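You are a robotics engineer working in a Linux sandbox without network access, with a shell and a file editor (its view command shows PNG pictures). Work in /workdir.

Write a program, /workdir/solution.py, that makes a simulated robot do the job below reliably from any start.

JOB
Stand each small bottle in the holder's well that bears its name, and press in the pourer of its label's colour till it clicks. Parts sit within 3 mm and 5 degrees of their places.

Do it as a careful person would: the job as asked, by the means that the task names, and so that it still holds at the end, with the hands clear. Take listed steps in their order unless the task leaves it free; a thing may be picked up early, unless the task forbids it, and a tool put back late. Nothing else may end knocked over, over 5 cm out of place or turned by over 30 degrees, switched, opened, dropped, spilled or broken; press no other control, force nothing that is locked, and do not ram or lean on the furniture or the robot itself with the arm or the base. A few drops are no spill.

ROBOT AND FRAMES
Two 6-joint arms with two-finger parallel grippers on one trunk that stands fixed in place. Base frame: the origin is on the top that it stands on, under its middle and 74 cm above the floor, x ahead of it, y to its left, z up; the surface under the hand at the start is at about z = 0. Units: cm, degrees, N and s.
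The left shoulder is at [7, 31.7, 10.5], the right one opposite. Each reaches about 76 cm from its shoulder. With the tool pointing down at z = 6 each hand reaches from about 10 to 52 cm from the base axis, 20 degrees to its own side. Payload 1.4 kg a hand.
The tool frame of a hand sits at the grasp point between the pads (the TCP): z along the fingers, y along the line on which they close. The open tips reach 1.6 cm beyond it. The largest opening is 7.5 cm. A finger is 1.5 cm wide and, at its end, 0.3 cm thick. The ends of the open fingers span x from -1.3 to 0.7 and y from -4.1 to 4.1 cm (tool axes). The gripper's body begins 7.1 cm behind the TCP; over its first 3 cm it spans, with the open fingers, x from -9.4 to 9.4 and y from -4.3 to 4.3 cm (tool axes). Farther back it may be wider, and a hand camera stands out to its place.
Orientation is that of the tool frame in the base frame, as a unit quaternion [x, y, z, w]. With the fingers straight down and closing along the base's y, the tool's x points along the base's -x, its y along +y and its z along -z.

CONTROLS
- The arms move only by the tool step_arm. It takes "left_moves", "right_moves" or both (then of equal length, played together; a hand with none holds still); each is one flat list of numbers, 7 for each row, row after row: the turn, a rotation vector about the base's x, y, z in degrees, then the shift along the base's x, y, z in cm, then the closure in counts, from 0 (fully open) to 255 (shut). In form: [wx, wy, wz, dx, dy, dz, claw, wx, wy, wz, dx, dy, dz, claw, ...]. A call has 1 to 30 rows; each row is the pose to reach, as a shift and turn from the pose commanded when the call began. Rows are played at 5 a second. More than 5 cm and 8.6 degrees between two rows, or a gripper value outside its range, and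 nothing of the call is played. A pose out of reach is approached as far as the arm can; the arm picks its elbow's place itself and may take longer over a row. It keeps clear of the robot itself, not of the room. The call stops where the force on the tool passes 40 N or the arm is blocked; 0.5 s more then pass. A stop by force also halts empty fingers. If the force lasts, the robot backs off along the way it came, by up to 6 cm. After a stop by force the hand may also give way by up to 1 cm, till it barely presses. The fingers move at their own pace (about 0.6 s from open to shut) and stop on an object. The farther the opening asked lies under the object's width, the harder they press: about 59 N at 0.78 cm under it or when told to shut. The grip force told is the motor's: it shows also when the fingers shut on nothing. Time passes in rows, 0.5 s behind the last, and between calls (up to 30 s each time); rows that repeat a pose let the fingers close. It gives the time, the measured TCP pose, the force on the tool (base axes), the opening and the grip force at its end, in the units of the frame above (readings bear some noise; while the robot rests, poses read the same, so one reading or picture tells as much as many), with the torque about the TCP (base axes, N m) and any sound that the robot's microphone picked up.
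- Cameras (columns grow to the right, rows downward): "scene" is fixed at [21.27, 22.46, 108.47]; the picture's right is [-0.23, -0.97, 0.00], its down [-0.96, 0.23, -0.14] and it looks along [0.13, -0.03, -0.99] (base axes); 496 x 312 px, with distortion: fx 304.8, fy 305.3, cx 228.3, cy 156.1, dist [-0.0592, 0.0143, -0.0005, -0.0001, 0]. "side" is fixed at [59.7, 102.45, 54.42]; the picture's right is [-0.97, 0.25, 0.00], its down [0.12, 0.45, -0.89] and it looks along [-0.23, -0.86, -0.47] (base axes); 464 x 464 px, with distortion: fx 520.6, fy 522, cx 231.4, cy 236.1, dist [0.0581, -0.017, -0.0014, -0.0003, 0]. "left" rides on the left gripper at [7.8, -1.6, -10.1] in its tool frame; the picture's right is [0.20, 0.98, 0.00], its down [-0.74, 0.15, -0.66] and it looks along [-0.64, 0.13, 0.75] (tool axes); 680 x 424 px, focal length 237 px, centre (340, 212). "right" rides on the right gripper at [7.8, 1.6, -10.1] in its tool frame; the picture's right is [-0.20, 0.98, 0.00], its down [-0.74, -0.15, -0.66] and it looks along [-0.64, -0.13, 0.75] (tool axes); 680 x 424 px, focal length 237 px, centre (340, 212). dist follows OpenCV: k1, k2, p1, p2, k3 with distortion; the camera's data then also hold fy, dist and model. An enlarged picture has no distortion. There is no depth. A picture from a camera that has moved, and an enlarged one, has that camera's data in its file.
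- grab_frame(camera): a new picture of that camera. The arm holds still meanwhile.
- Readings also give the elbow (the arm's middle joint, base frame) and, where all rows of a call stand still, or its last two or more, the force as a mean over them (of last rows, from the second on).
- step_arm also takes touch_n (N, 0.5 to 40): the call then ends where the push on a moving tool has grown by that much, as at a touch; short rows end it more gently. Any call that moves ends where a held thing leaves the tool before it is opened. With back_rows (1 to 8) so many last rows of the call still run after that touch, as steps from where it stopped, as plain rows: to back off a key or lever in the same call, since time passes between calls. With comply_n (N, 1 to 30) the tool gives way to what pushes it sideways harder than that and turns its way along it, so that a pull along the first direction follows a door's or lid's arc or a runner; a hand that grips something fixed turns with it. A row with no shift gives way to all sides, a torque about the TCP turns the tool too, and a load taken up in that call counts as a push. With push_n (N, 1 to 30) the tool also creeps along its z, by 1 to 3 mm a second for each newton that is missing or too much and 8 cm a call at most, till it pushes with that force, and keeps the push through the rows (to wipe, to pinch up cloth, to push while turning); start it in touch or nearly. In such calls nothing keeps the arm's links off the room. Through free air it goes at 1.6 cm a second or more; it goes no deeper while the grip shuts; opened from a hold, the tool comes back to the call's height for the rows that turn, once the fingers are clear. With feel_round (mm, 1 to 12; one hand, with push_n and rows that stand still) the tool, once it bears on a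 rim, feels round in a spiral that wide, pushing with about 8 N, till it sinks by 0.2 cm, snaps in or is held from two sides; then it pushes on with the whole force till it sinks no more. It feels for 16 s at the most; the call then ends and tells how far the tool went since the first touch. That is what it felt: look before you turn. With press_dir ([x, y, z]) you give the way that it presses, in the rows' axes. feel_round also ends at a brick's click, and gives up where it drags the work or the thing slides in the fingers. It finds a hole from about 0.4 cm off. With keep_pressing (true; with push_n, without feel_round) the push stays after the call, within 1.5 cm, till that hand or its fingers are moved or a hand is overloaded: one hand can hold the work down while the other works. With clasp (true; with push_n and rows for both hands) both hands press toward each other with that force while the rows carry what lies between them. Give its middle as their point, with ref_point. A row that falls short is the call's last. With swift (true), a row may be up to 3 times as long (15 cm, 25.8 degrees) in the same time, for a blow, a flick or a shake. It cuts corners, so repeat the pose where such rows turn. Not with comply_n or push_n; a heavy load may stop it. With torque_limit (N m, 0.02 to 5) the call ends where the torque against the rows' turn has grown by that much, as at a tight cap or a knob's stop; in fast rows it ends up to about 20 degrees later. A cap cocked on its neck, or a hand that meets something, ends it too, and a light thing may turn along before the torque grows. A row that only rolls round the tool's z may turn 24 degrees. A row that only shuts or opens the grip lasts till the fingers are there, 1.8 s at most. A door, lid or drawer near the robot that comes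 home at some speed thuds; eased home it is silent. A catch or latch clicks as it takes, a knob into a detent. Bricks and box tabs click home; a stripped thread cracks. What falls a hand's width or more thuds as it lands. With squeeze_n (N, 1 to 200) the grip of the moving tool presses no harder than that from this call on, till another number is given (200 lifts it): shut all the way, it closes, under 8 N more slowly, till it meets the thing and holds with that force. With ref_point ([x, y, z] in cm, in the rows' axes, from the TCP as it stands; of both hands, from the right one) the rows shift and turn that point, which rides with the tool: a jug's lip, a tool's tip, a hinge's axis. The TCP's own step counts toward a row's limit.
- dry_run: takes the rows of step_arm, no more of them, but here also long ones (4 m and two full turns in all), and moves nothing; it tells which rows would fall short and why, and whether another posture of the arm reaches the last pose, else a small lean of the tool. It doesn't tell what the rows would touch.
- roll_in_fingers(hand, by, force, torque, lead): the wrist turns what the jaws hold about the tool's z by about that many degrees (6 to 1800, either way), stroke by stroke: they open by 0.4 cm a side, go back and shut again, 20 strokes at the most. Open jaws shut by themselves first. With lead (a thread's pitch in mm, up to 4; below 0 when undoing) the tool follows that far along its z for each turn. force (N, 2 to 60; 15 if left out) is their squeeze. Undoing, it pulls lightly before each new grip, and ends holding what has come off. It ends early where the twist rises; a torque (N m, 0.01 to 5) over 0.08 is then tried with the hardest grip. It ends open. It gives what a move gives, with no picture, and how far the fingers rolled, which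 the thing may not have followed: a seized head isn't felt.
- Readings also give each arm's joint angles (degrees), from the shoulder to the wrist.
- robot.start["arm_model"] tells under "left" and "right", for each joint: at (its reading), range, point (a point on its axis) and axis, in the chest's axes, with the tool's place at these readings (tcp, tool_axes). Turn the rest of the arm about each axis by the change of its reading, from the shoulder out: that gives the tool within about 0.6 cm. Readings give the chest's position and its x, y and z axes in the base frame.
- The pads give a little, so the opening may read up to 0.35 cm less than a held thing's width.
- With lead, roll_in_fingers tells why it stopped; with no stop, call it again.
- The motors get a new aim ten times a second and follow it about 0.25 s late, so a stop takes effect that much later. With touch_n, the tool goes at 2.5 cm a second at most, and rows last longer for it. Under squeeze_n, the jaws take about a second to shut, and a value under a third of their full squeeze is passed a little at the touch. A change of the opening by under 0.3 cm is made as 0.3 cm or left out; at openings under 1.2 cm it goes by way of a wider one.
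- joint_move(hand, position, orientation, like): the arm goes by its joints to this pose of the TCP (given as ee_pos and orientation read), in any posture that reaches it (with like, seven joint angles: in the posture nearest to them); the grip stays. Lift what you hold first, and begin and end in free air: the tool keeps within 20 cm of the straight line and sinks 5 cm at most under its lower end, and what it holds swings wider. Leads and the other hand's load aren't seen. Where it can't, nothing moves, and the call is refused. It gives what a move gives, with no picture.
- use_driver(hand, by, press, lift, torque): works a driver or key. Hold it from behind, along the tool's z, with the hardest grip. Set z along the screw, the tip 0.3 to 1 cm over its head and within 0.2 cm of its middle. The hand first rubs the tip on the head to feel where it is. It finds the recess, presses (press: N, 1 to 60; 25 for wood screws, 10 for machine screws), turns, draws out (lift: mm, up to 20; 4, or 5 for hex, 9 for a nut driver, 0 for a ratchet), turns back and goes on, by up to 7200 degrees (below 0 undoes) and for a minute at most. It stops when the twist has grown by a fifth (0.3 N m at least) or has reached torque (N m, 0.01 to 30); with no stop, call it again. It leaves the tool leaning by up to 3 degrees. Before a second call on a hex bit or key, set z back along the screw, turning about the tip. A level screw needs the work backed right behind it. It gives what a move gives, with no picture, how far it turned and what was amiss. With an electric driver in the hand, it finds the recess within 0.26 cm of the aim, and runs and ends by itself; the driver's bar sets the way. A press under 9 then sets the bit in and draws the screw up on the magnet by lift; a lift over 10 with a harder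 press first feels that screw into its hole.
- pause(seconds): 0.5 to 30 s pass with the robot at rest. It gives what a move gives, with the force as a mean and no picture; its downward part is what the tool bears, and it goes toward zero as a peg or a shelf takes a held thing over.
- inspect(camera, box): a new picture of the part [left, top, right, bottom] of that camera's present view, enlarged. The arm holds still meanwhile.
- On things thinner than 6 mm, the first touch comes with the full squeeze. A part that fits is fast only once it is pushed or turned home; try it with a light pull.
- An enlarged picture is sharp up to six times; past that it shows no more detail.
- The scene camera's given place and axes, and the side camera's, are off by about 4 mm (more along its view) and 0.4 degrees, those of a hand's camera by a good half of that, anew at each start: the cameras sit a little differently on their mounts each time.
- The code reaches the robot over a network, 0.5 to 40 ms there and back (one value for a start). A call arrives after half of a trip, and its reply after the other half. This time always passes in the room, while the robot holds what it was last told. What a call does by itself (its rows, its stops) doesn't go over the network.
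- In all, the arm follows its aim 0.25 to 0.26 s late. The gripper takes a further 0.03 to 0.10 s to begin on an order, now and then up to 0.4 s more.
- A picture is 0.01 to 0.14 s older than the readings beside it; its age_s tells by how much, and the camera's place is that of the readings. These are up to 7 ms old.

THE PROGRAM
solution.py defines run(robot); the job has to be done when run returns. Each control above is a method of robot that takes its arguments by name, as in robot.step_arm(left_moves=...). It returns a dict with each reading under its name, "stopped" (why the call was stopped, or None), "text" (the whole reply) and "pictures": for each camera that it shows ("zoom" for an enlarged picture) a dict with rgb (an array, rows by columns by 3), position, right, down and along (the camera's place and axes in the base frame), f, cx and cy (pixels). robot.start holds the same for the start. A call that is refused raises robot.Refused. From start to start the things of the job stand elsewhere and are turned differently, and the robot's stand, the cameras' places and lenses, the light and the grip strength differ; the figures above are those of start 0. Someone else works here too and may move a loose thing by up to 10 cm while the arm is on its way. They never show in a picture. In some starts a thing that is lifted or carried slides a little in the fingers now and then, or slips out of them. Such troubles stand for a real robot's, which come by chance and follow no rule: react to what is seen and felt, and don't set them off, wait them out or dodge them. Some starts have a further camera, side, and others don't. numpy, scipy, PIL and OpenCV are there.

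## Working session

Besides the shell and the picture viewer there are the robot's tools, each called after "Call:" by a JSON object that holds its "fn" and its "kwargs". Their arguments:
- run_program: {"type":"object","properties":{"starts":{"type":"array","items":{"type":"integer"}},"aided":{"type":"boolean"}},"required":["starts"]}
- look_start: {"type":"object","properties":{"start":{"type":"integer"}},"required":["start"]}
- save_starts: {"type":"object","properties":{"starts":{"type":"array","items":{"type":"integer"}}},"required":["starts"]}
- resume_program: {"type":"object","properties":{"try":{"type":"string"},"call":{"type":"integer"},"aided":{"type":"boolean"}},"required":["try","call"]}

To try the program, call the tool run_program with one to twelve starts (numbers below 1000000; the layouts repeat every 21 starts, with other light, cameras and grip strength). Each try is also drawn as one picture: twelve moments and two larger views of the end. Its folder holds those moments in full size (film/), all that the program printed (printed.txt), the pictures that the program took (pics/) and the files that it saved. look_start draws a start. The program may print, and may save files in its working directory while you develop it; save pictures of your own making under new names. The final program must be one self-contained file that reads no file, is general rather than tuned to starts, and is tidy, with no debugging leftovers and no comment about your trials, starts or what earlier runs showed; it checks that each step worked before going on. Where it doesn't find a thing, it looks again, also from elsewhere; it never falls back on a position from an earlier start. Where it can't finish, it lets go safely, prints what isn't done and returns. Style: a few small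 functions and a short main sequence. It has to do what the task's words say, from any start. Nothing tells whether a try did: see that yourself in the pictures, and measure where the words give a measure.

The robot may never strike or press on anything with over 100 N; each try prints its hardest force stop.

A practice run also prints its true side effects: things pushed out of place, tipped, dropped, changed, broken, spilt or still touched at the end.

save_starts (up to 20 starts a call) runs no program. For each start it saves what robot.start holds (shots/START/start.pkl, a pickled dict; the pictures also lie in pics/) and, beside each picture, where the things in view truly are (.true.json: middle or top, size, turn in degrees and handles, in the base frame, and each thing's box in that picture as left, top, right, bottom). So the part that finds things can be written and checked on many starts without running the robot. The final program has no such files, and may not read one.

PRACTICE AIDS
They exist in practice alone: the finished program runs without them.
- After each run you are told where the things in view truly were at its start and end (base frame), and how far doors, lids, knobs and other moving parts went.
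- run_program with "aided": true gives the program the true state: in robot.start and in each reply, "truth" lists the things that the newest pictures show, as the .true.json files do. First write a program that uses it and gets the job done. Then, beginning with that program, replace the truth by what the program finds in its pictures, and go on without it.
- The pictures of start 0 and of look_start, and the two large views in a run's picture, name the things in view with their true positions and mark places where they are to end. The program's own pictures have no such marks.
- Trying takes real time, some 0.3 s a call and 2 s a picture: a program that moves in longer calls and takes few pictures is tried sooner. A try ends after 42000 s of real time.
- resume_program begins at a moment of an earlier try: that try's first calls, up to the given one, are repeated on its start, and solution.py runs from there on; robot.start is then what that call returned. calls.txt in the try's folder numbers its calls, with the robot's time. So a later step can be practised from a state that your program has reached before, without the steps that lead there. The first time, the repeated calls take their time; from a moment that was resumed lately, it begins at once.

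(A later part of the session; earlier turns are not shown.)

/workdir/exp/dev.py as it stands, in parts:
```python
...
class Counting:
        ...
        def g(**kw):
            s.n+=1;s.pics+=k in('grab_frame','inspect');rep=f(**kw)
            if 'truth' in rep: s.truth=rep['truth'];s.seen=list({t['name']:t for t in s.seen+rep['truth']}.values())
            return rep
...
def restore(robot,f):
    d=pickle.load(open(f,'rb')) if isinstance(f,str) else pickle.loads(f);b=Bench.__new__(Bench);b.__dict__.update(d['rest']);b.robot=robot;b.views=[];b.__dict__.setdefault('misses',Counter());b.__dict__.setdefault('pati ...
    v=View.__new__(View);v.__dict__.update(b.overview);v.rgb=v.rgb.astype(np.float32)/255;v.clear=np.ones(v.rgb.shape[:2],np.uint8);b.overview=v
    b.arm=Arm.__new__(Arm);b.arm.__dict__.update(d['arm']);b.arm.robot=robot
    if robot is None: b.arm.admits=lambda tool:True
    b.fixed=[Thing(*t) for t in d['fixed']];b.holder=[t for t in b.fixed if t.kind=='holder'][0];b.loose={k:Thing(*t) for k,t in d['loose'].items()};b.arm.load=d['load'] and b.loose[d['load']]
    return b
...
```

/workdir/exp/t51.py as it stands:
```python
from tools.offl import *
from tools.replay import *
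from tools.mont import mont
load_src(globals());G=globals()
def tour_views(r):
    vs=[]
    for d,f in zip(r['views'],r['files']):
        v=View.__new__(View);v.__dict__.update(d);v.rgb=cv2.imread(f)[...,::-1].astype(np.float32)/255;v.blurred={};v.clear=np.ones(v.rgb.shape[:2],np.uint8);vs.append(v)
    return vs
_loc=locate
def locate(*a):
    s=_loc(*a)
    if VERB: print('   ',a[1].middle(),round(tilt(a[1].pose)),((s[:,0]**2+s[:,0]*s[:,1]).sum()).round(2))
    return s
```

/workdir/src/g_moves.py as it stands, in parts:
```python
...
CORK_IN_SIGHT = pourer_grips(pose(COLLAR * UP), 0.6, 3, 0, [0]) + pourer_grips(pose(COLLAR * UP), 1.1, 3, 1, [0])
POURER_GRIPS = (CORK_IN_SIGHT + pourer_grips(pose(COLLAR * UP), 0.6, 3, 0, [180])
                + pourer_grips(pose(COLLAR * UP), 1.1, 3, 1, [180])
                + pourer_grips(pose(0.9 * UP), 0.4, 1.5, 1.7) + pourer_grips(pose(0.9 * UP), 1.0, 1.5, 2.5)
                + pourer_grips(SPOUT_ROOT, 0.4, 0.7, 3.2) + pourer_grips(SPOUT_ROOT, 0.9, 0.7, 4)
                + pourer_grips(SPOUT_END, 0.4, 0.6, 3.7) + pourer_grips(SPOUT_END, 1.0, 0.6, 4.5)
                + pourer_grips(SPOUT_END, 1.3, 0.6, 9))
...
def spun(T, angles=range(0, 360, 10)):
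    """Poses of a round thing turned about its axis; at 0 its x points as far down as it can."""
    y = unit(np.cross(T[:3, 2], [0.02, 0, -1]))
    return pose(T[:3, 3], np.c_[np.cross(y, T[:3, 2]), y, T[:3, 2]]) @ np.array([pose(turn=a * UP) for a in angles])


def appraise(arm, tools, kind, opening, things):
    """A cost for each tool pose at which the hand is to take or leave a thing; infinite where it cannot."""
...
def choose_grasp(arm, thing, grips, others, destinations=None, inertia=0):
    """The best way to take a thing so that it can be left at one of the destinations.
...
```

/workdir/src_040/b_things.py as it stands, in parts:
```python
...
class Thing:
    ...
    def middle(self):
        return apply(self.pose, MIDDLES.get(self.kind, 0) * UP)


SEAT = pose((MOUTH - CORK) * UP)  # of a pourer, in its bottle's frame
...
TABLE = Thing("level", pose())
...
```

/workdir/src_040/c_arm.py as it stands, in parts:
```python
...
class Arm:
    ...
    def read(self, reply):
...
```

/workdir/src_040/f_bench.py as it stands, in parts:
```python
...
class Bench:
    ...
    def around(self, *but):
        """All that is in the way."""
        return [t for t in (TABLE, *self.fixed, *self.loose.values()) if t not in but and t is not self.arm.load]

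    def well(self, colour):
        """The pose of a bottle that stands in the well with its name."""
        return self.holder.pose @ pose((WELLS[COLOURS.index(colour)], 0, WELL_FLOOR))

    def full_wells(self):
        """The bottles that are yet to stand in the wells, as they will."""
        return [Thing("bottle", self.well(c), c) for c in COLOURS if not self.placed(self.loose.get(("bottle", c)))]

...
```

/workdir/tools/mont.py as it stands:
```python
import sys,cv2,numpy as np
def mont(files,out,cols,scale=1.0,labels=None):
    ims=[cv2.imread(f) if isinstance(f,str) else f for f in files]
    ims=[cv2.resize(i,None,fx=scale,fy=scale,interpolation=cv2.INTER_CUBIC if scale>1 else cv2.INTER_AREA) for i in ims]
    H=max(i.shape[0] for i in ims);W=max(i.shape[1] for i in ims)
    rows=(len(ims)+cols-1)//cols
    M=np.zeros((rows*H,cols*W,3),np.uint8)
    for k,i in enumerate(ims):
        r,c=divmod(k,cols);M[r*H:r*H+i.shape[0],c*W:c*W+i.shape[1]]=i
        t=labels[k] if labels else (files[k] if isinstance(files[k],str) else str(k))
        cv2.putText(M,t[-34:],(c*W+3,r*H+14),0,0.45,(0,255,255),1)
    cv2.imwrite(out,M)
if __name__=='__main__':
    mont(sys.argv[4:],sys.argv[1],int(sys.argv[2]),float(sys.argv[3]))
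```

```bash
cd /workdir; sed -n '625,683p;704,736p;759,795p' runs/041_start119/log.txt | cut -c1-210
```

```text
 look d095 hand [ 0.06  0.05 -0.03  0.05  0.03  0.06] | h 1.6  | pg [0.56 0.37] [ 0.02 -0.02 -0.01  0.07  0.03 -0.16] | bg [0.92 1.  ] [-0.01  0.01 -0.    0.06 -0.04 -0.  ]
539 t=896.2 n9 held [ 42.36 -19.56  13.34] aim-q [-0.33 -0.83 -1.15  0.9   0.45 -0.18] F [-0.4  0.9 -1.8] op 2.85 
>> line_up green bottle
 look d096 hand [-0.02  0.09  0.02 -0.05 -0.    0.03] | h 1.3  | pg [0.56 0.37] [-0.   -0.02 -0.    0.06  0.02 -0.16] | bg [0.42 0.86] [ 0.   -0.01 -0.    0.09  0.02 -0.  ]
542 t=900.5 n8 held [ 42.84 -19.75  13.18] aim-q [-0.17  0.21 -0.89 -1.44 -0.56 -0.18] F [-2.  -0.6 -1.1] op 2.85 
543 t=902.8 n8 held [ 42.52 -19.58  13.02] aim-q [-0.08 -0.74 -0.71 -0.06  0.16 -0.18] F [ 0.4  0.8 -2.6] op 2.85 
544 t=904.9 n7 held [ 42.66 -19.54  13.25] aim-q [ 0.08 -0.67 -0.7  -1.21 -0.26  0.5 ] F [ 1.4  0.  -0.8] op 2.85 
545 t=907.1 n7 held [ 42.69 -19.57  13.35] aim-q [ 0.12 -0.61 -0.64 -1.18 -0.24  0.71] F [ 0.3 -0.6 -1.5] op 2.85 
 look d097 hand [-0.05  0.02 -0.08  0.1   0.09  0.03] | h 1.2  | pg [0.57 0.37] [ 0.   -0.01 -0.01  0.04 -0.02 -0.11] | bg [0.25 0.84] [ 0.    0.01 -0.   -0.    0.02 -0.  ]
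<< line_up 17.3s 
>> lower
548 t=910.0 n7 held [ 42.67 -19.5   13.12] aim-q [ 0.05  0.87 -0.68 -1.01 -0.22  0.71] F [-1.3 -0.4 -0.3] op 2.85 
549 t=912.1 n7 held [ 42.71 -19.45  12.42] aim-q [-0.03  0.22 -0.59  0.36 -0.26  0.81] F [-1.1 -1.2 -0.6] op 2.85 
550 t=914.5 n8 held [ 42.74 -19.56  12.12] aim-q [ 0.13  0.37  0.81 -0.75 -0.91 -0.59] F [0.5 0.  1.2] op 2.85 
551 t=916.6 n7 held [ 42.71 -19.59  11.94] aim-q [ 0.18  0.89  0.64  0.64 -0.83 -0.29] F [-0.4 -0.3  0.9] op 2.85 
552 t=919.1 n9 held [ 43.07 -19.46  11.94] aim-q [ 0.18  0.86  1.41 -0.2  -0.83 -0.64] F [-0.6  0.8  2.6] op 2.85 
553 t=921.1 n6 held [ 43.   -19.38  11.89] aim-q [-0.01  0.25  0.05  6.22  0.27  0.56] F [0.26 0.81 1.9 ] op 2.85 
554 t=922.6 n4 held [ 42.89 -19.36  11.81] aim-q [-0.06  0.83  0.99  7.83  0.25  0.53] F [0.08 0.46 3.53] op 2.85 
555 t=923.9 n3 held [ 42.87 -19.39  11.78] aim-q [0.02 1.16 1.49 8.67 0.18 0.52] F [-1.1  0.   4.9] op 2.85 
556 t=925.3 n3 held [ 42.86 -19.38  11.78] aim-q [0.03 1.2  1.58 8.5  0.18 0.62] F [-0.19  0.5   5.5 ] op 2.85 
<< lower 17.3s 1.4053220048264095
557 t=927.8 n7 held [ 42.99 -19.44  11.99] aim-q [ 0.21 -0.07  0.14  0.02 -0.03 -0.17] F [-0.03  0.14 -0.08] op 2.85 
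 look d098 hand [-0.03 -0.01 -0.01 -0.04 -0.44  0.31] | h 1.6  | pg [0.56 0.4 ] [-0.   -0.01 -0.01  0.03 -0.07 -0.07] | bg [0.95 0.95] [ 0.07  0.02  0.02 -0.29  0.21 -0.  ]
>> let_go
560 t=930.1 n3 held [ 42.98 -19.48  11.99] aim-q [ 0.22 -0.11  0.05 -0.27 -0.17  0.04] F [-0.75  0.1  -0.66] op 2.85 
561 t=932.0 n5 held [ 42.29 -19.61  15.01] aim-q [ 0.22 -0.11  0.05 -0.27 -0.17  0.04] F [-0.64  0.18 -0.41] op 5.03 
562 t=934.4 n8 held [ 36.68 -20.66  17.  ] aim-q [ 0.62 -0.28  0.55  1.17 -1.03 -0.54] F [1.4 0.  0.4] op 5.03 
 look d099 hand [ 0.1  -0.2   0.06 -0.19  0.39 -0.33] | h 1.5  | bg [0.47 0.83]  | pg [0.49 0.67] [-0.12 -0.04  0.   -0.91  1.86  0.  ]
<< let_go 8.3s 
<< feed 95.9s 
<< insert 117.3s 
>> press green pourer
saved 564 press
>> reach_for green pourer
565 t=938.9 n5 held [ 36.77 -20.93  16.98] aim-q [ 0.42 -0.32  0.5   1.12 -0.44 -0.54] F [ 1.37 -0.32  0.57] op 3.44 
566 t=942.9 n10 held [ 40.   -20.34  23.69] aim-q [-0.24  0.97 -1.17  1.05  0.36  0.53] F [-3.   0.3 -2. ] op 3.44 
 look d100 hand [-0.21  0.06 -0.07 -0.04 -0.07 -0.01] | h 5.4  | bg [0.45 0.3 ]  | pg [0.61 0.1 ] [ 0.03 -0.16  0.74 -1.2   1.74 -0.  ]
569 t=946.6 n5 held [ 39.63 -20.23  23.7 ] aim-q [-0.22  0.91 -1.05  0.84  0.38  0.53] F [-2.26 -0.09 -2.2 ] op 3.44 
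570 t=948.8 n7 held [ 41.91 -19.6   21.43] aim-q [ 0.43  1.22 -1.08 -0.77 -0.66 -0.67] F [-1.3 -1.5 -1.2] op 3.44 
 look d101 hand [ 0.16 -0.21 -0.    0.36 -0.2  -0.21] | h 5.1  | bg [0.44 0.3 ]  | pg [0.62 0.09] [ 0.05 -0.05 -0.1  -1.    1.05  0.03]
573 t=951.9 n8 held [ 42.02 -19.49  20.98] aim-q [ 0.3   0.8  -0.78  0.54  0.26  0.68] F [-3.3 -0.3 -2.1] op 3.44 
574 t=954.4 n9 held [ 42.9  -19.42  18.69] aim-q [ 0.31  1.14  0.52 -0.61 -0.86  0.48] F [0.  0.8 0.9] op 3.44 
<< reach_for 16.2s (1.2, 3.6)
575 t=956.4 n5 held [ 42.94 -19.48  18.55] aim-q [ 0.32  0.94  0.51 -0.62 -0.65  0.48] F [-0.4  -0.36  0.94] op 1.44 
576 t=958.9 n9 held [ 42.88 -19.45  17.18] aim-q [ 0.56  0.2   1.89 -0.44 -0.76 -0.58] F [1.9 0.3 6.1] op 1.44 
577 t=960.4 n4 held [ 42.8  -19.49  16.91] aim-q [ 0.31  2.86  2.45  1.98 -0.13 -0.02] F [ 0.09  0.34 11.82] op 1.44 
578 t=961.8 n3 held [ 42.78 -19.45  16.84] aim-q [ 0.29  3.92  3.15  3.34 -0.07 -0.09] F [-0.76 -0.36 14.96] op 1.44 
579 t=963.1 n3 held [ 42.72 -19.41  16.77] aim-q [ 0.22  4.95  3.94  4.52  0.07 -0.15] F [-0.81 -0.16 16.4 ] op 1.44 
580 t=964.4 n3 held [ 42.58 -19.52  16.53] aim-q [ 0.35  5.97  4.4   5.67  0.2  -0.23] F [-0.88 -0.08 20.61] op 1.44 
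581 t=965.8 n3 held [ 42.51 -19.49  16.1 ] aim-q [ 0.24  6.57  5.    6.91  0.42 -0.28] F [-0.57  0.15 24.05] op 1.44 
582 t=967.1 n3 held [ 42.48 -19.5   15.99] aim-q [ 0.29  7.52  5.81  8.09  0.51 -0.35] F [-2.05 -0.41 26.23] op 1.44 
583 t=968.4 n3 held [ 42.45 -19.46  15.93] aim-q [ 0.2   8.53  6.62  9.33  0.69 -0.42] F [-1.87 -0.65 29.65] op 1.44 
584 t=969.7 n3 held [ 42.4  -19.44  15.89] aim-q [ 0.21  9.54  7.47 10.47  0.76 -0.38] F [-2.01 -0.76 32.65] op 1.44 
585 t=971.1 n3 held [ 42.81 -19.47  16.99] aim-q [0. 0. 0. 0. 0. 0.] F [-1.55 -0.05 36.25] op 1.44 {'stopped': 'stopped in row 3 (right hand): the arm was blocked (hand on something outside); the commanded pose
!! press the arm was stopped: stopped in row 3 (right hand): the arm was blocked (hand on something outside); the commanded pose is now the measured one
>> back_out
saved 585 back_out
586 t=972.4 n3 held [ 42.83 -19.46  17.03] aim-q [ 0.14  0.3   0.08  0.   -0.23  0.02] F [ 0.22 -0.3   6.32] op 1.44 {'stops so far': 1}
587 t=974.3 n5 held [ 42.83 -19.44  16.69] aim-q [ 0.07 -0.21  0.06 -0.12 -0.12  0.02] F [-0.05 -0.29  1.56] op 4.92 {'stops so far': 1}
>> press green pourer
saved 609 press
>> reach_for green pourer
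610 t=1013.9 n5 held [ 29.64 -15.76  22.79] aim-q [-2.34  1.13 -4.51  0.98  3.35  2.77] F [-1.07 -1.02 -1.76] op 3.44 {'stops so far': 1}
611 t=1018.5 n18 held [ 40.04 -18.94  22.83] aim-q [-0.12  0.85 -3.42  1.05 -0.26 -0.96] F [-2.9 -0.4 -2.2] op 3.44 {'stops so far': 1}
 look d110 hand [-0.15  0.02 -0.11  0.29 -0.46  0.07] | h 5.8  | bg [0.44 0.27]  | pg [0.76 0.16] [-0.25 -0.14 -0.21 -1.74  6.54 -0.  ]
614 t=1021.2 n5 held [ 39.89 -18.91  22.73] aim-q [-0.06  0.86 -3.41  1.05 -0.38 -0.85] F [-2.86 -0.54 -2.34] op 3.44 {'stops so far': 1}
615 t=1023.9 n9 held [ 41.76 -19.22  18.75] aim-q [-0.51 -2.32  0.05 -1.5   0.05  0.76] F [3.2 0.5 2.1] op 3.44 {'stops so far': 1}
616 t=1026.2 n8 held [ 41.68 -19.4   19.23] aim-q [-0.43 -1.83 -0.69 -1.14 -0.86 -0.68] F [2.  0.9 1. ] op 3.44 {'stops so far': 1}
617 t=1028.3 n7 held [ 42.01 -19.43  19.94] aim-q [-0.32 -1.87 -0.64 -1.17 -1.1  -0.48] F [2.  1.2 1.8] op 3.44 {'stops so far': 1}
 look d111 hand [-0.01  0.06 -0.05  0.01 -0.03  0.08] | h 4.5  | bg [0.39 0.38]  | pg [0.72 0.3 ] [-0.28 -0.21 -0.05 -4.35  5.88  0.  ]
620 t=1032.4 n13 held [ 42.19 -19.26  18.71] aim-q [-0.3   0.27 -2.3   0.6   0.37  0.65] F [-1.7 -0.2 -1.5] op 3.44 {'stops so far': 1}
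621 t=1034.8 n8 held [ 42.48 -19.18  19.52] aim-q [-0.31 -1.81 -2.44  0.25  0.16  0.62] F [ 0.8  0.6 -0.8] op 3.44 {'stops so far': 1}
622 t=1037.2 n8 held [ 42.65 -19.19  20.  ] aim-q [-0.23 -1.76 -2.31 -0.86 -0.98 -0.61] F [0.4 0.5 0.5] op 3.44 {'stops so far': 1}
623 t=1039.9 n10 held [ 43.3  -19.21  17.38] aim-q [-0.21 -1.63 -1.26 -0.71 -0.77  0.68] F [3.3 1.4 1.8] op 3.44 {'stops so far': 1}
624 t=1042.3 n8 held [ 43.76 -19.02  16.93] aim-q [-0.19  0.06 -1.95 -0.53 -0.76 -0.6 ] F [-3.1 -1.4 -1.3] op 3.44 {'stops so far': 1}
625 t=1044.6 n8 held [ 43.76 -18.99  17.54] aim-q [-0.23 -1.94 -1.58 -0.6  -0.58 -0.21] F [ 2.  -0.5  0.1] op 3.44 {'stops so far': 1}
626 t=1046.9 n8 held [ 43.43 -19.1   17.66] aim-q [-0.21 -1.79 -1.57  0.74 -0.57 -0.22] F [ 2.   0.6 -0.2] op 3.44 {'stops so far': 1}
<< reach_for 24.5s (1.2, 5.2)
627 t=1048.8 n5 held [ 43.32 -19.11  17.67] aim-q [-0.24 -1.77 -1.54  0.46 -0.58 -0.21] F [1.42 0.56 0.3 ] op 1.44 {'stops so far': 1}
628 t=1051.1 n8 held [ 42.88 -19.27  16.97] aim-q [-0.45 -1.22  0.59 -0.32  0.53  0.8 ] F [2.5 1.2 3.9] op 1.44 {'stops so far': 1}
629 t=1052.6 n4 held [ 42.83 -19.36  16.78] aim-q [-0.78  1.77  1.49  2.   -0.37  0.19] F [ 0.22  1.29 11.36] op 1.44 {'stops so far': 1}
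630 t=1054.0 n3 held [ 42.84 -19.36  16.71] aim-q [-0.69  2.89  2.07  3.34 -0.42  0.13] F [-0.45  1.09 15.49] op 1.44 {'stops so far': 1}
631 t=1055.3 n3 held [ 42.81 -19.39  16.59] aim-q [-0.53  3.86  2.81  4.4  -0.58  0.07] F [-1.46  1.29 18.04] op 1.44 {'stops so far': 1}
632 t=1056.7 n3 held [ 42.64 -19.39  16.41] aim-q [-0.58  4.72  3.63  5.06 -0.45  0.02] F [-1.74  0.32 21.27] op 1.44 {'stops so far': 1}
633 t=1058.0 n3 held [ 42.6  -19.41  15.95] aim-q [-0.54  5.21  4.26  6.1  -0.38 -0.05] F [-1.2   0.67 24.37] op 1.44 {'stops so far': 1}
634 t=1059.3 n3 held [ 42.55 -19.41  15.86] aim-q [-0.56  6.24  4.97  7.18 -0.23 -0.11] F [-1.1   0.68 28.48] op 1.44 {'stops so far': 1}
635 t=1060.7 n3 held [ 42.55 -19.4   15.8 ] aim-q [-0.57  7.25  5.75  8.32 -0.09 -0.17] F [-0.59  0.55 32.36] op 1.44 {'stops so far': 1}
636 t=1062.0 n3 held [ 42.53 -19.39  15.7 ] aim-q [-0.54  8.18  6.55  9.37 -0.02 -0.23] F [-1.39  0.03 35.37] op 1.44 {'stops so far': 1}
637 t=1063.3 n3 held [ 42.89 -19.32  16.85] aim-q [0. 0. 0. 0. 0. 0.] F [-1.4  -0.22 37.34] op 1.44 {'stopped': 'stopped in row 3 (right hand): the arm was blocked (hand on something outside); the commanded pos
!! press the arm was stopped: stopped in row 3 (right hand): the arm was blocked (hand on something outside); the commanded pose is now the measured one
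>> back_out
saved 637 back_out
>> press green pourer
saved 661 press
>> reach_for green pourer
662 t=1104.4 n5 held [ 29.85 -16.07  23.07] aim-q [-1.78  1.12 -4.4   1.04  3.52  2.62] F [-0.37 -1.06 -0.92] op 3.44 {'stops so far': 2}
663 t=1108.4 n16 held [ 39.62 -19.93  21.64] aim-q [-0.47  0.59 -3.12  0.7   0.37 -0.75] F [-1.8  0.  -2.3] op 3.44 {'stops so far': 2}
 look d120 hand [-0.05  0.01  0.01  0.11 -0.11  0.04] | h 6.1  | bg [0.51 0.42]  | pg [0.9  0.28] [-0.04 -0.06  0.05  0.19  1.13 -0.  ]
666 t=1111.0 n5 held [ 39.59 -19.93  21.67] aim-q [-0.37  0.6  -3.1   0.72  0.27 -0.65] F [-2.56 -0.59 -2.06] op 3.44 {'stops so far': 2}
667 t=1113.1 n7 held [ 40.99 -19.81  19.34] aim-q [-0.    0.57 -1.22 -0.88 -1.36 -1.13] F [-1.   0.   1.1] op 3.44 {'stops so far': 2}
668 t=1115.2 n7 held [ 41.26 -19.81  19.13] aim-q [ 0.02  0.17 -1.23 -1.04 -1.09 -0.73] F [-1.  -0.2 -0.8] op 3.44 {'stops so far': 2}
669 t=1117.5 n8 held [ 41.56 -19.96  19.17] aim-q [-0.03 -0.12 -1.19 -0.98 -0.81  0.74] F [-1.  -0.8 -0.2] op 3.44 {'stops so far': 2}
 look d121 hand [ 0.04  0.04 -0.04  0.16  0.19  0.09] | h 5.6  | bg [0.59 0.31]  | pg [0.91 0.29] [ 0.03 -0.02 -0.01  0.1  -0.02 -0.  ]
672 t=1120.8 n9 held [ 42.64 -19.63  17.54] aim-q [-0.05 -0.11 -0.36 -1.17 -0.67 -0.65] F [0.3 0.3 1.3] op 3.44 {'stops so far': 2}
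673 t=1123.0 n7 held [ 42.77 -19.59  16.75] aim-q [ 0.01  0.16 -0.68 -0.76 -0.69 -0.59] F [0.1 0.  0.7] op 3.44 {'stops so far': 2}
674 t=1125.3 n8 held [ 41.88 -19.8   16.43] aim-q [ 0.02 -0.31 -1.09  0.6  -0.68 -0.43] F [-1.2  0.2 -0.7] op 3.44 {'stops so far': 2}
675 t=1127.6 n8 held [ 42.45 -19.67  16.54] aim-q [ 0.06 -0.95 -1.04 -1.04 -0.67 -0.53] F [0.3 0.9 1. ] op 3.44 {'stops so far': 2}
<< reach_for 17.4s (1.2, 2.4)
676 t=1129.6 n5 held [ 42.5  -19.66  16.55] aim-q [ 0.08 -0.93 -1.07 -0.89 -0.71 -0.52] F [0.4  0.43 0.58] op 1.44 {'stops so far': 2}
677 t=1131.7 n7 held [ 42.78 -20.05  16.18] aim-q [-0.67 -1.01  0.45 -1.25 -0.98 -0.44] F [1.8 1.4 5.8] op 1.44 {'stops so far': 2}
678 t=1133.2 n4 held [ 42.67 -19.88  16.03] aim-q [ 0.06  1.07  1.35  0.93 -0.29  0.28] F [ 0.81  0.55 11.53] op 1.44 {'stops so far': 2}
679 t=1134.5 n3 held [ 42.62 -19.88  15.93] aim-q [ 0.1   2.27  1.79  2.27 -0.37  0.26] F [ 0.07  0.51 14.12] op 1.44 {'stops so far': 2}
680 t=1135.9 n3 held [ 42.6  -19.85  15.84] aim-q [ 0.04  3.31  2.46  3.48 -0.31  0.23] F [-0.05 -0.41 17.42] op 1.44 {'stops so far': 2}
681 t=1137.2 n3 held [ 42.48 -19.86  15.68] aim-q [ 0.1   4.28  3.1   4.44 -0.48  0.2 ] F [-1.09  0.29 20.27] op 1.44 {'heard': 'snap', 'stops so far': 2}
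682 t=1138.9 n5 held [ 42.61 -19.86  16.03] aim-q [ 0.05 -0.   -0.6  -0.15 -0.46  0.32] F [0.23 0.64 6.63] op 1.44 {'stops so far': 2}
683 t=1140.4 n4 held [ 42.48 -20.    16.58] aim-q [-0.19  0.19 -2.38  0.85 -1.4  -0.51] F [-3.  -0.2 -1.8] op 1.44 {'stops so far': 2}
684 t=1142.3 n5 held [ 42.41 -20.11  16.57] aim-q [-0.19  0.15 -2.31  0.56 -1.1  -0.51] F [-2.37 -0.25 -1.46] op 3.44 {'stops so far': 2}
685 t=1144.5 n7 held [ 40.82 -20.74  21.03] aim-q [-0.31 -0.17 -1.97  0.43 -0.92 -0.45] F [-1.6 -0.7 -1.6] op 3.44 {'stops so far': 2}
 look d122 hand [-0.15  0.01 -0.05  0.03 -0.46 -0.06] | h 6.0  | bg [0.61 0.27]  | pg [0.86 0.21] [ 0.07  0.    0.02  0.15 -0.4  -0.  ]
<< press 30.8s 
>> insert red pourer
saved 687 insert
>> take red pourer
>> reach_for red pourer
688 t=1147.5 n5 held [ 40.67 -20.81  21.12] aim-q [-0.18 -0.18 -1.63  0.18 -0.9  -0.36] F [-2.37 -0.32 -1.6 ] op 5.22 {'stops so far': 2}
689 t=1151.5 n15 held [30.53  6.17  7.61] aim-q [ 0.94  1.38 -3.55  3.8  -1.53 -1.39] F [-1.4 -1.1 -0.5] op 5.22 {'stops so far': 2}
 look d123 hand [ 0.13 -0.21 -0.39 -0.21  0.16 -0.22] | h 2.5  | pr [0.68 0.92] [ 0.   -0.04  0.02  0.14  0.28 -1.86]
692 t=1154.1 n5 held [30.64  5.74  7.1 ] aim-q [ 0.93  1.17 -3.51  3.44 -1.63 -1.2 ] F [-1.33 -1.56  0.05] op 5.22 {'stops so far': 2}
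693 t=1156.2 n7 held [29.86  7.14  3.54] aim-q [ 0.97 -1.61 -3.1   2.67 -3.13 -1.22] F [3. 2. 1.] op 5.22 {'stops so far': 2}
```

```bash
cd /workdir; for d in runs/04*_start* runs/036*; do [ -f $d/log.txt ] && echo -n "$(basename $d | sed 's/start//'): " && grep "'heard': 'snap'" $d/log.txt | sed 's/.* F \[\([^]]*\)\].*/\1/' | awk '{printf "%s ", $3}' && echo; done; grep -h "heard" runs/04*/log.txt runs/036*/log.txt | sed "s/.*'heard': \('[^']*'\).*/\1/" | sort | uniq -c
```

```text
040_101: 17.99 18.64 18.48 19.14 
040_102: 18.44 19.84 20.76 21.66 
040_103: 19.46 18.78 17.95 18.64 
040_105: 15.74 21.01 18.77 19.67 
040_106: 19.49 15.28 15.9 23. 
040_107: 22.59 18.72 21.73 19.68 
040_108: 19.58 20. 19.53 19.15 
040_110: 15.12 16.12 20.75 17.76 
040_111: 17.21 17.52 22.89 22.16 
040_113: 19.65 16.14 19.73 19.59 
040_96: 20.94 16.27 16.45 19.86 
040_98: 20.48 19.42 16.65 20.41 
041_105: 17.8 18.7 19.72 21.24 
041_114: 19.53 
041_115: 18.23 18.88 19.54 19.78 
041_116: 18.13 18.13 18.9 18.22 
041_117: 19.76 18.36 19.29 20.3 
041_118: 21.8 18.9 20.1 21.46 
041_119: 15.55 17.21 20.27 21.01 
041_120: 18.2 21.61 18.45 19.16 
041_121: 19.39 18.23 17.4 18.03 
041_122: 16.93 17.66 21.39 17.88 
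041_123: 
036_100: 18.91 16.54 17.79 19.13 
036_79: 17.23 18.65 18.17 20.18 
036_85: 19.56 19.06 18.36 21.26 
036_92: 17.28 19.73 21.16 19.98 
036_93: 18.6 15.16 20.35 18.73 
036_94: 16.02 20.05 18.71 18.47 
036_95: 22.55 21.21 18.81 19.33 
036_96: 19.41 16.3 21.39 
036_97: 20.57 20.33 16.45 
036_98: 19.53 19.43 17.94 17.69 
036_99: 18.07 18.98 17.91 20.75 
    127 'snap'
      1 'thud'
```

```bash
cd /workdir; grep -n '^>> set_aside\|^!!\|^== survey\|^<< reach_for' runs/041_start105/log.txt | cut -c1-420 | head -30; sed -n '42,75p' runs/041_start105/log.txt | cut -c1-260
```

```text
41:== survey 74s | None block [23.4 31.7  0. ] 0 | blue bottle [64.1 37.8  6. ] 0 | orange bottle [22.5 46.3  6. ] 0 | green bottle [14.6 -3.4  6. ] 0 | red bottle [35.5 12.1  6. ] 0 | blue pourer [45.8 18.7  1.4] 89 | orange pourer [55.7 43.8  1.5] 90 | green pourer [53.8 40.6  1.5] 90 | red pourer [44.5 26.4  1.5] 90
42:>> set_aside blue pourer
56:<< reach_for 32.6s (1.5, 3.75)
58:!! take the fingers missed the blue pourer
59:!! set_aside the fingers missed the blue pourer
83:== survey 37s | None block [23.4 31.7  0. ] 0 | blue bottle [64.1 37.8  6. ] 0 | orange bottle [22.5 46.3  6. ] 0 | green bottle [14.6 -3.4  6. ] 0 | red bottle [35.5 12.1  6. ] 0 | blue pourer [52.1 21.7  1.5] 90 | orange pourer [55.6 43.8  1.5] 90 | green pourer [53.8 40.6  1.5] 90 | red pourer [46.7 27.4  1.5] 90
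84:>> set_aside blue pourer
95:<< reach_for 13.9s (3, 1.0)
115:>> set_aside orange pourer
138:<< reach_for 23.7s (3, 2.0)
160:>> set_aside red pourer
172:<< reach_for 14.3s (1.5, 2.75)
193:>> set_aside red pourer
212:<< reach_for 24.0s (3, 0.5)
232:>> set_aside red pourer
244:<< reach_for 11.5s (3, 0.5)
264:>> set_aside red pourer
275:<< reach_for 9.2s (3, 0.5)
295:>> set_aside red pourer
306:<< reach_for 9.5s (3, 0.5)
342:<< reach_for 13.7s (5.4, 0.4)
390:<< reach_for 9.9s (5.4, 0.0)
433:<< reach_for 738.2s (5.4, 0.0)
481:<< reach_for 10.7s (5.4, 0.2)
529:<< reach_for 19.3s (3, 0.0)
581:<< reach_for 10.9s (1.2, 2.4)
606:<< reach_for 13.1s (3, 0.25)
654:<< reach_for 14.3s (1.2, 2.4)
682:<< reach_for 25.0s (3, 0.25)
727:<< reach_for 15.9s (1.2, 2.4)
>> set_aside blue pourer
saved 39 set_aside
>> take blue pourer
>> reach_for blue pourer
40 t=70.6 n5 held [31.6  17.97 24.23] aim-q [-0.15  0.48 -0.68 -0.71 -0.51 -0.55] F [-0.57  0.57 -0.66] op 3.7 
41 t=76.6 n26 held [43.06 13.66  7.75] aim-q [ 0.06  1.04 -0.9   0.46  0.76  0.9 ] F [-3.5  3.  -1.8] op 3.7 
 look d020 hand [ 0.04 -0.12  0.07 -0.31 -0.66 -0.04] | h 5.6  | pb [0.82 0.76] [-0.05  0.24  0.01 -0.19  0.17 -1.17] | pr [0.85 0.  ] 
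44 t=79.9 n5 held [43.14 13.55  7.94] aim-q [ 0.02  1.01 -0.57  0.14  0.74  0.52] F [-2.54  1.88 -1.17] op 3.7 
45 t=82.1 n8 held [43.84 15.78  4.28] aim-q [ 0.25  0.65  0.96 -0.9   0.76 -0.61] F [ 1.4 -0.5  1.6] op 3.7 
 look d021 hand [-0.09 -0.01 -0.01  0.01  0.11 -0.09] | h 3.0  | pb [0.81 0.58] [ 0.01  0.08  0.02 -0.28  0.22 -0.6 ] | pr [0.99 0.  ] 
48 t=84.3 n7 held [43.76 15.89  4.12] aim-q [ 0.2  -0.67  0.45 -0.49  1.04  0.64] F [ 2.  -1.2  0.7] op 3.7 
49 t=86.3 n7 held [43.77 15.91  4.13] aim-q [ 0.2  -1.1   0.46 -0.57  1.03  0.68] F [ 0.8  0.3 -1. ] op 3.7 
50 t=88.2 n7 held [43.85 15.92  4.13] aim-q [ 0.18 -1.33  0.38 -0.4   0.92  0.55] F [ 1.5 -1.8 -0.9] op 3.7 
51 t=90.6 n9 held [44.44 17.    2.34] aim-q [ 0.37  1.29  0.07 -0.46  0.81  0.55] F [-0.6  0.   0.5] op 3.7 
<< reach_for 32.6s (1.5, 3.75)
52 t=92.7 n5 held [44.49 17.01  2.33] aim-q [ 0.37  1.27  0.06 -0.36  0.71  0.45] F [-0.35  0.14  0.48] op 0.0 
!! take the fingers missed the blue pourer
!! set_aside the fingers missed the blue pourer
>> back_out
saved 52 back_out
53 t=93.9 n3 held [44.47 17.01  2.38] aim-q [ 0.13  0.02  0.04 -0.21  0.1   0.07] F [-0.47  0.47 -0.06] op 0.0 
54 t=95.6 n5 held [44.47 17.01  2.38] aim-q [ 0.13 -0.01  0.08 -0.25  0.11  0.07] F [-0.31  0.25  0.05] op 3.51 
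55 t=97.5 n7 held [44.02 15.57  4.84] aim-q [-0.34  0.96 -0.71  0.39 -0.53  0.51] F [-1.9  1.2 -0.2] op 3.51 
56 t=99.3 n6 held [43.53 14.19  7.74] aim-q [-0.37  1.23 -1.12  0.67 -0.73  0.62] F [-3.2  2.3 -0.3] op 3.51 
<< back_out 3.6s 
57 t=102.8 n14 held [18.52 11.94 23.79] aim-q [-0.31 -0.21  0.57  0.62 -0.43 -0.42] F [0.8 0.  1.9] op 3.51 
 look d022 hand [ 0.09  0.11 -0.06  0.26 -0.17  0.01] | h 5.5 
61 t=106.4 n14 held [21.66 14.34 23.85] aim-q [-0.38  0.26 -0.65  0.42  0.89 -0.58] F [-1.2  1.1 -2.2] op 3.51 
 look d023 hand [-0.1   0.12 -0.08  0.4  -0.07  0.22] | h 8.7 
63 t=110.0 n14 held [27.36 24.36 23.71] aim-q [ 0.42 -0.52  0.51 -0.73 -0.8   0.64] F [ 0.5 -0.1  0.3] op 3.51 
 look d024 hand [ 0.04 -0.04 -0.05  0.02 -0.04 -0.05] | h 7.5 
65 t=112.1 n7 held [27.31 35.81 23.84] aim-q [ 0.28  0.21 -0.63 -0.85  0.65 -0.87] F [-0.8 -0.9 -0.7] op 3.51 
 look d025 hand [ 0.05 -0.2   0.03 -0.38 -0.04  0.08] | h 5.4 
67 t=115.9 n15 held [29.9  53.97 24.05] aim-q [ 0.29  0.99 -1.29  0.93  0.59 -0.82] F [-1.1 -1.2 -2.4] op 3.51 
```

```bash
cd /workdir; ls runs/041_start105/d0[0-4]*; python3 tools/mont.py v/m.jpg 2 1.0 runs/041_start105/d020_look_0.jpg runs/041_start105/d021_look_0.jpg; sed -n '160,306p' runs/041_start105/log.txt | grep -v '^[0-9]' | cut -c1-230
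```

```text
runs/041_start105/d020_look_0.jpg
runs/041_start105/d021_look_0.jpg
runs/041_start105/d030_look_0.jpg
runs/041_start105/d031_look_0.jpg
runs/041_start105/d032_look_0.jpg
runs/041_start105/d033_look_0.jpg
runs/041_start105/d034_look_0.jpg
runs/041_start105/d035_look_0.jpg
runs/041_start105/d036_look_0.jpg
runs/041_start105/d037_look_0.jpg
runs/041_start105/d038_look_0.jpg
runs/041_start105/d039_look_0.jpg
runs/041_start105/d040_look_0.jpg
runs/041_start105/d041_look_0.jpg
runs/041_start105/d042_look_0.jpg
runs/041_start105/d043_look_0.jpg
runs/041_start105/d044_look_0.jpg
runs/041_start105/d045_look_0.jpg
runs/041_start105/d046_look_0.jpg
runs/041_start105/d047_look_0.jpg
runs/041_start105/d048_look_0.jpg
runs/041_start105/d049_look_0.jpg
>> set_aside red pourer
saved 135 set_aside
>> take red pourer
>> reach_for red pourer
 look d039 hand [ 0.03  0.06  0.08  0.23 -0.14  0.27] | h 4.7  | pr [0.92 0.5 ] [-0.01  0.03  0.02  0.04 -0.17  0.17]
 look d040 hand [ 0.03  0.01 -0.02 -0.25  0.   -0.01] | h 4.8  | pr [0.89 0.33] [-0.   -0.    0.01  0.04 -0.19 -0.51]
<< reach_for 14.3s (1.5, 2.75)
<< take 17.5s 
>> bring
<< bring 5.2s 
 look d041 hand [-0.08  0.17  0.11  0.1   0.08  0.48] | h 8.7  | pr [0.88 0.21] [ 0.01  0.04 -0.08 -0.13 -0.35 -0.93]
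>> lower
<< lower 4.6s 0.9467153113997662
>> let_go
 look d042 hand [ 0.07 -0.15 -0.06 -0.03  0.09 -0.42] | h 8.6  | b [0.82]  | pr [0.89 0.22] [-0.72 -0.2  -0.01  0.33  0.12 -1.48]
<< let_go 4.6s 
<< set_aside 35.6s 
>> set_aside red pourer
saved 159 set_aside
>> take red pourer
>> reach_for red pourer
 look d043 hand [ 0.48 -0.06  0.1  -0.31  0.02 -0.04] | h 2.0  | b [0.98]  | po [0.81 0.89]  | pr [0.65 0.88] [ 0.06  0.02  0.03 -0.31 -0.11  2.36]
 look d044 hand [-0.09  0.14  0.07  0.05 -0.08  0.27] | h 1.8  | b [1.]  | po [0.83 0.83]  | pr [0.85 0.62] [ 0.    0.    0.02 -0.15 -0.06 -0.56]
<< reach_for 24.0s (3, 0.5)
<< take 27.2s 
>> bring
<< bring 1.7s 
 look d045 hand [ 0.34  0.1   0.04  0.14 -0.16  0.41] | h 3.8  | pr [0.84 0.56] [-0.07  0.02  0.04  0.01 -0.16 -0.67]
>> lower
<< lower 3.0s 0.903618959442412
>> let_go
 look d046 hand [ 0.1   0.01 -0.   -0.19  0.15 -0.16] | h 2.2  | b [1.]  | pr [0.84 0.88] [-0.   -0.07  0.03 -0.28 -0.1  -0.68]
<< let_go 4.7s 
<< set_aside 40.3s 
>> set_aside red pourer
saved 190 set_aside
>> take red pourer
>> reach_for red pourer
 look d047 hand [ 0.39 -0.12  0.06 -0.27  0.18 -0.05] | h 2.2  | b [0.97]  | pr [0.66 1.  ] [ 0.01 -0.01  0.02 -0.25 -0.08  0.44]
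 look d048 hand [-0.1   0.13 -0.   -0.1   0.12  0.27] | h 2.0  | b [0.9]  | pr [0.84 0.69] [ 0.   -0.02  0.01 -0.06 -0.   -0.37]
<< reach_for 11.5s (3, 0.5)
<< take 14.5s 
>> bring
<< bring 1.7s 
 look d049 hand [ 0.31 -0.18  0.11  0.02 -0.18 -0.08] | h 4.2  | pr [0.84 0.55] [-0.08  0.02  0.17  0.01 -0.11 -0.28]
>> lower
<< lower 3.5s 0.8416037997531185
>> let_go
 look d050 hand [ 0.08  0.1  -0.1  -0.32  0.23  0.16] | h 2.1  | b [0.97]  | pr [0.65 0.88] [ 0.05  0.11  0.03 -0.21 -0.06 -1.36]
<< let_go 5.0s 
<< set_aside 28.1s 
>> set_aside red pourer
saved 213 set_aside
>> take red pourer
>> reach_for red pourer
 look d051 hand [ 0.34  0.02  0.02 -0.34  0.26  0.32] | h 2.0  | b [0.96]  | pr [0.84 0.96] [ 0.   -0.02  0.02 -0.14 -0.03 -0.06]
 look d052 hand [-0.04  0.06 -0.   -0.01  0.04  0.1 ] | h 2.0  | b [0.95]  | pr [0.84 0.79] [ 0.02 -0.02  0.01 -0.07 -0.02  0.02]
<< reach_for 9.2s (3, 0.5)
<< take 12.7s 
>> bring
<< bring 1.8s 
 look d053 hand [ 0.34  0.05  0.14  0.09 -0.22  0.3 ] | h 4.0  | pr [0.85 0.55] [-0.1   0.02  0.19 -0.07 -0.13 -0.32]
>> lower
<< lower 3.3s 0.8550382474264342
>> let_go
 look d054 hand [ 0.04  0.   -0.13 -0.24  0.19 -0.02] | h 2.8  | b [0.95]  | pr [0.84 0.96] [ 0.91  0.24  0.03 -0.22 -0.07  1.05]
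<< let_go 4.6s 
<< set_aside 25.3s 
>> set_aside red pourer
saved 235 set_aside
>> take red pourer
>> reach_for red pourer
 look d055 hand [ 0.33 -0.12  0.02 -0.17 -0.15  0.01] | h 3.1  | pr [0.84 0.88] [-0.01 -0.02  0.02 -0.16 -0.05 -0.12]
 look d056 hand [ 0.   -0.    0.07 -0.18 -0.09 -0.09] | h 2.6  | pr [0.83 0.71] [ 0.01 -0.01  0.02 -0.09 -0.02  0.04]
<< reach_for 9.5s (3, 0.5)
```

View /workdir/v/m.jpg

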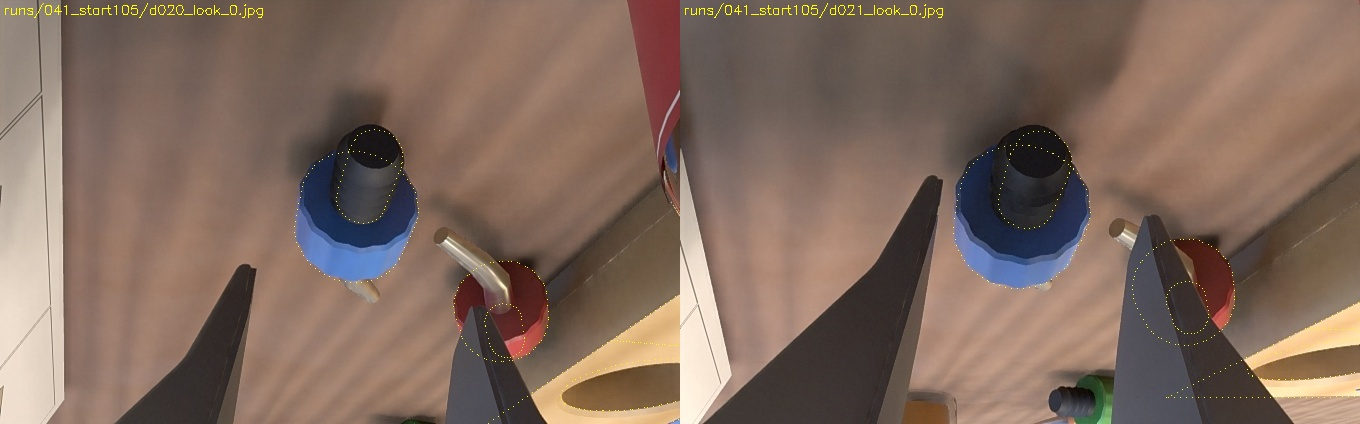

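```bash
cd /workdir; for d in runs/04*_start* runs/036*; do [ -f $d/log.txt ] && echo -n "$(basename $d | sed 's/start//'): " && grep '^>> set_aside\|^>> back_out\|^>> turn_round\|^<< reach_for.*\(0\.[67],\|1\.5,\|(3,\)\|^>> stand' $d/log.txt | sed 's/^>> set_aside \(.\)[a-z]* \(.\).*/ \1\2/; s/^>> back_out/ BACK/; s/^<< reach_for [0-9.]*s //; s/>> stand.*/ S/' | tr -d '\n' | cut -c1-230 && echo; done | grep -v '^$'; python3 - <<'E'
exec(open('exp/t51.py').read().split('_loc=locate')[0])
for n in (159,190,213,235):
    b=restore(None,f'runs/041_start105/state{n}.pkl');p=b.loose['pourer','red'];arm=b.arm
    others,seats=b.around(p,TABLE),spun(b.well('red')@SEAT)
    print(n,p.middle(),choose_grasp(arm,p,CORK_IN_SIGHT,others+b.full_wells(),seats)[0],choose_grasp(arm,p,CORK_IN_SIGHT,others+b.full_wells())[0],choose_grasp(arm,p,POURER_GRIPS,others)[0],
      [round(appraise(arm,seats@inv(g.held)@inv(np.eye(4)) if 0 else seats@g.part@inv(g.held),'pourer',5,others+b.full_wells()).min(),1) for g in CORK_IN_SIGHT[:11]])
E
```

```text
040_101:  bp BACK bp(3, 0.25) op(0.6, 4.5) gp(3, 0.5) rp(0.6, 4.7) S S S S(3, 0.0)(3, 0.25)(3, 0.0)(3, 0.25)
040_102:  bp(3, 1.0) gp(0.7, 4.75) rp(3, 1.25) rp(0.6, 4.5) BACK rp(0.6, 7.0) S BACK bb S S S S(3, 0.0)(3, 0.0)(3, 1.0)(3, 1.0)
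040_103:  bp(3, 1.0) op(3, 0.0) gp(3, 1.0) rp(3, 0.0) S S S S BACK S(3, 0.0)(3, 0.0)(3, 0.0)(3, 0.25)
040_105:  bp(1.5, 3.25) BACK bp(3, 1.5) op(3, 1.0) rp(3, 0.25) rp(3, 0.5) rp(3, 0.25) S S S S(3, 0.25) BACK bp(3, 0.0)(3, 0.0)(3, 1.25)(3, 0.25)
040_106:  bp(0.7, 4.0) op(3, 0.5) gp(3, 0.0) rp(3, 1.0) S S S S(3, 0.0)(3, 0.25)(3, 1.0)(3, 0.0)
040_107:  gp(1.5, 2.75) rp(3, 0.0) S S S S(3, 1.25)(3, 0.25)(3, 0.0)(3, 0.0)
040_108:  bp(1.5, 2.0) op(1.5, 3.25) gp(3, 0.0) S rp(0.6, 5.25) S S S(3, 1.0)(3, 0.0)(3, 1.0)(3, 0.0)
040_110:  gp(1.5, 2.0) rp(3, 0.5) S S S S(3, 1.25)(3, 1.0)(3, 0.0)(3, 0.25)
040_111:  op rp(0.6, 5.25) op S op(1.5, 2.25) S S S(3, 0.25)(3, 1.0) BACK(3, 1.0)(3, 0.0)
040_113:  bp(3, 0.5) op(0.7, 4.5) gp(3, 1.0) rp(3, 1.25) S S S S(3, 0.25)(3, 1.0)(3, 0.0)(3, 0.0)
040_96:  bp(0.6, 4.45) op(1.5, 2.5) rp(3, 0.5) S S S S(3, 0.0)(3, 0.0)(3, 1.25)(3, 0.0)
040_98:  op(0.6, 5.25) op(3, 1.0) gp(3, 1.25) rp(3, 0.75) S S S S(3, 0.0)(3, 0.0)(3, 0.0)(3, 1.25)
041_105:  bp(1.5, 3.75) BACK bp(3, 1.0) op(3, 2.0) rp(1.5, 2.75) rp(3, 0.5) rp(3, 0.5) rp(3, 0.5) rp(3, 0.5) S S S S(3, 0.0)(3, 0.25)(3, 0.25)(3, 0.25)
041_114:  op(3, 0.25) gp(3, 0.5) S S S S(3, 0.0)(3, 0.0)
041_115:  bp(0.7, 4.0) op(0.6, 3.95) BACK op(0.6, 3.7) gp(0.7, 5.0) S S S S(3, 0.0)(3, 1.0)(3, 0.25)(3, 1.25)
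041_116:  bp(3, 0.75) op(3, 0.25) rp(3, 0.5) S S S S BACK S(3, 0.0)(3, 0.0)(3, 0.25)(3, 0.25)
041_117:  bp(0.6, 4.45) op(1.5, 2.2) rp(3, 1.5) S S S S(3, 0.0)(3, 0.0)(3, 1.25)(3, 0.0)
041_118:  bp(3, 0.25) op(1.5, 2.75) bp(3, 0.25) bp(3, 0.5) rp(3, 0.25) S S S S(3, 1.0)(3, 0.0)(3, 1.0)(3, 0.0)
041_119:  op(0.6, 4.75) BACK gp(3, 1.25) rp(3, 0.75) rp(3, 1.0) S S S S(3, 0.0)(3, 0.0)(3, 0.0) BACK BACK(3, 0.25)
041_120:  bp(3, 0.25) rp(3, 2.0) S S S S(3, 0.0)(3, 0.25)(3, 0.25)(3, 0.0)
041_121:  bp(3, 0.25) rp(0.6, 4.5) S S S S(3, 0.0)(3, 1.25)(3, 2.0)(3, 0.0)
041_122:  bp(3, 0.25) op(0.6, 4.5) gp(3, 0.5) rp(0.6, 4.7) BACK S S S S(3, 0.0)(3, 0.0)(3, 0.0)(3, 0.0)
041_123:  bp(3, 0.0) gp(1.5, 3.75) rp(1.5, 2.5) rp(0.6, 3.95) S BACK bb S BACK S S
036_100:  bp(3, 0.25) rp(0.6, 4.5) S BACK S S S S(3, 0.0)(3, 1.25)(3, 2.0)(3, 0.0)
036_79:  bp(3, 0.25) rp(0.6, 4.5) BACK rp(0.6, 4.5) BACK rp(3, 0.75) S S S S(3, 0.0)(3, 1.25)(3, 2.0)(3, 0.0)
036_85:  bp(0.7, 4.0) op(3, 0.5) gp(3, 1.0) rp(3, 1.0) S S S S(3, 0.0)(3, 0.0)(3, 0.25)(3, 0.0)
036_92:  bp op(0.7, 4.5) bp BACK bp BACK bp(3, 0.5) gp(3, 1.75) rp(1.5, 2.25) S S S S(3, 0.25)(3, 0.0)(3, 0.0)(3, 1.0)
036_93:  gp(3, 0.5) S S S S(3, 0.0)(3, 0.25)(3, 0.25)(3, 0.0) BACK(3, 0.0)
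036_94:  bp(0.6, 4.5) op(0.6, 3.95) gp(0.7, 4.75) S S S S(3, 0.0)(3, 1.0)(3, 0.0)(3, 1.25)
036_95:  bp(3, 0.75) op(3, 0.25) rp(3, 0.5) S S S S(3, 0.0)(3, 0.0)(3, 0.25)(3, 0.0)
036_96:  bp(0.6, 4.45) rp(3, 0.5) S S S S(3, 0.0)(3, 1.25)(3, 0.0)
036_97:  bp(3, 0.25) op(1.5, 2.0) rp(3, 0.25) gp(3, 1.25) S S S S(3, 1.0) BACK bp(3, 1.25) bp bp(3, 0.25) bp bp(3, 0.0) bp bp bp bp
036_98:  op(0.6, 4.75) gp(3, 1.25) rp(3, 0.5) S S S S(3, 0.0)(3, 0.0) BACK op(3, 0.0)(3, 0.0)(3, 0.25)
036_99:  bp(3, 0.25) rp(3, 2.0) BACK rp(3, 2.25) S S S S(3, 1.0)(3, 0.25)(3, 0.25)(3, 0.0) BACK(3, 0.25)
159 [33.65 41.84  1.51] 6.607997986309321 1.7572814948173086 1.7572814948173086 [np.float64(1.9), np.float64(0.6), np.float64(0.6), np.float64(0.7), np.float64(1.1), np.float64(inf), np.float64(inf), np.float64(inf), np.float64(inf), np.float64(inf), np.float64(inf)]
190 [34.33 41.97  1.52] 8.063177425077463 1.5826330359898464 1.5826330359898464 [np.float64(1.9), np.float64(0.6), np.float64(0.6), np.float64(0.7), np.float64(1.1), np.float64(inf), np.float64(inf), np.float64(inf), np.float64(inf), np.float64(inf), np.float64(inf)]
213 [34.41 42.16  1.52] inf 1.6725021328840317 1.3359833426489618 [np.float64(1.9), np.float64(0.6), np.float64(0.6), np.float64(0.7), np.float64(1.1), np.float64(inf), np.float64(inf), np.float64(inf), np.float64(inf), np.float64(inf), np.float64(inf)]
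235 [35.16 42.26  1.52] 5.59982481851412 1.7304075706881847 1.3665894134761805 [np.float64(1.9), np.float64(0.6), np.float64(0.6), np.float64(0.7), np.float64(1.1), np.float64(inf), np.float64(inf), np.float64(inf), np.float64(inf), np.float64(inf), np.float64(inf)]
```

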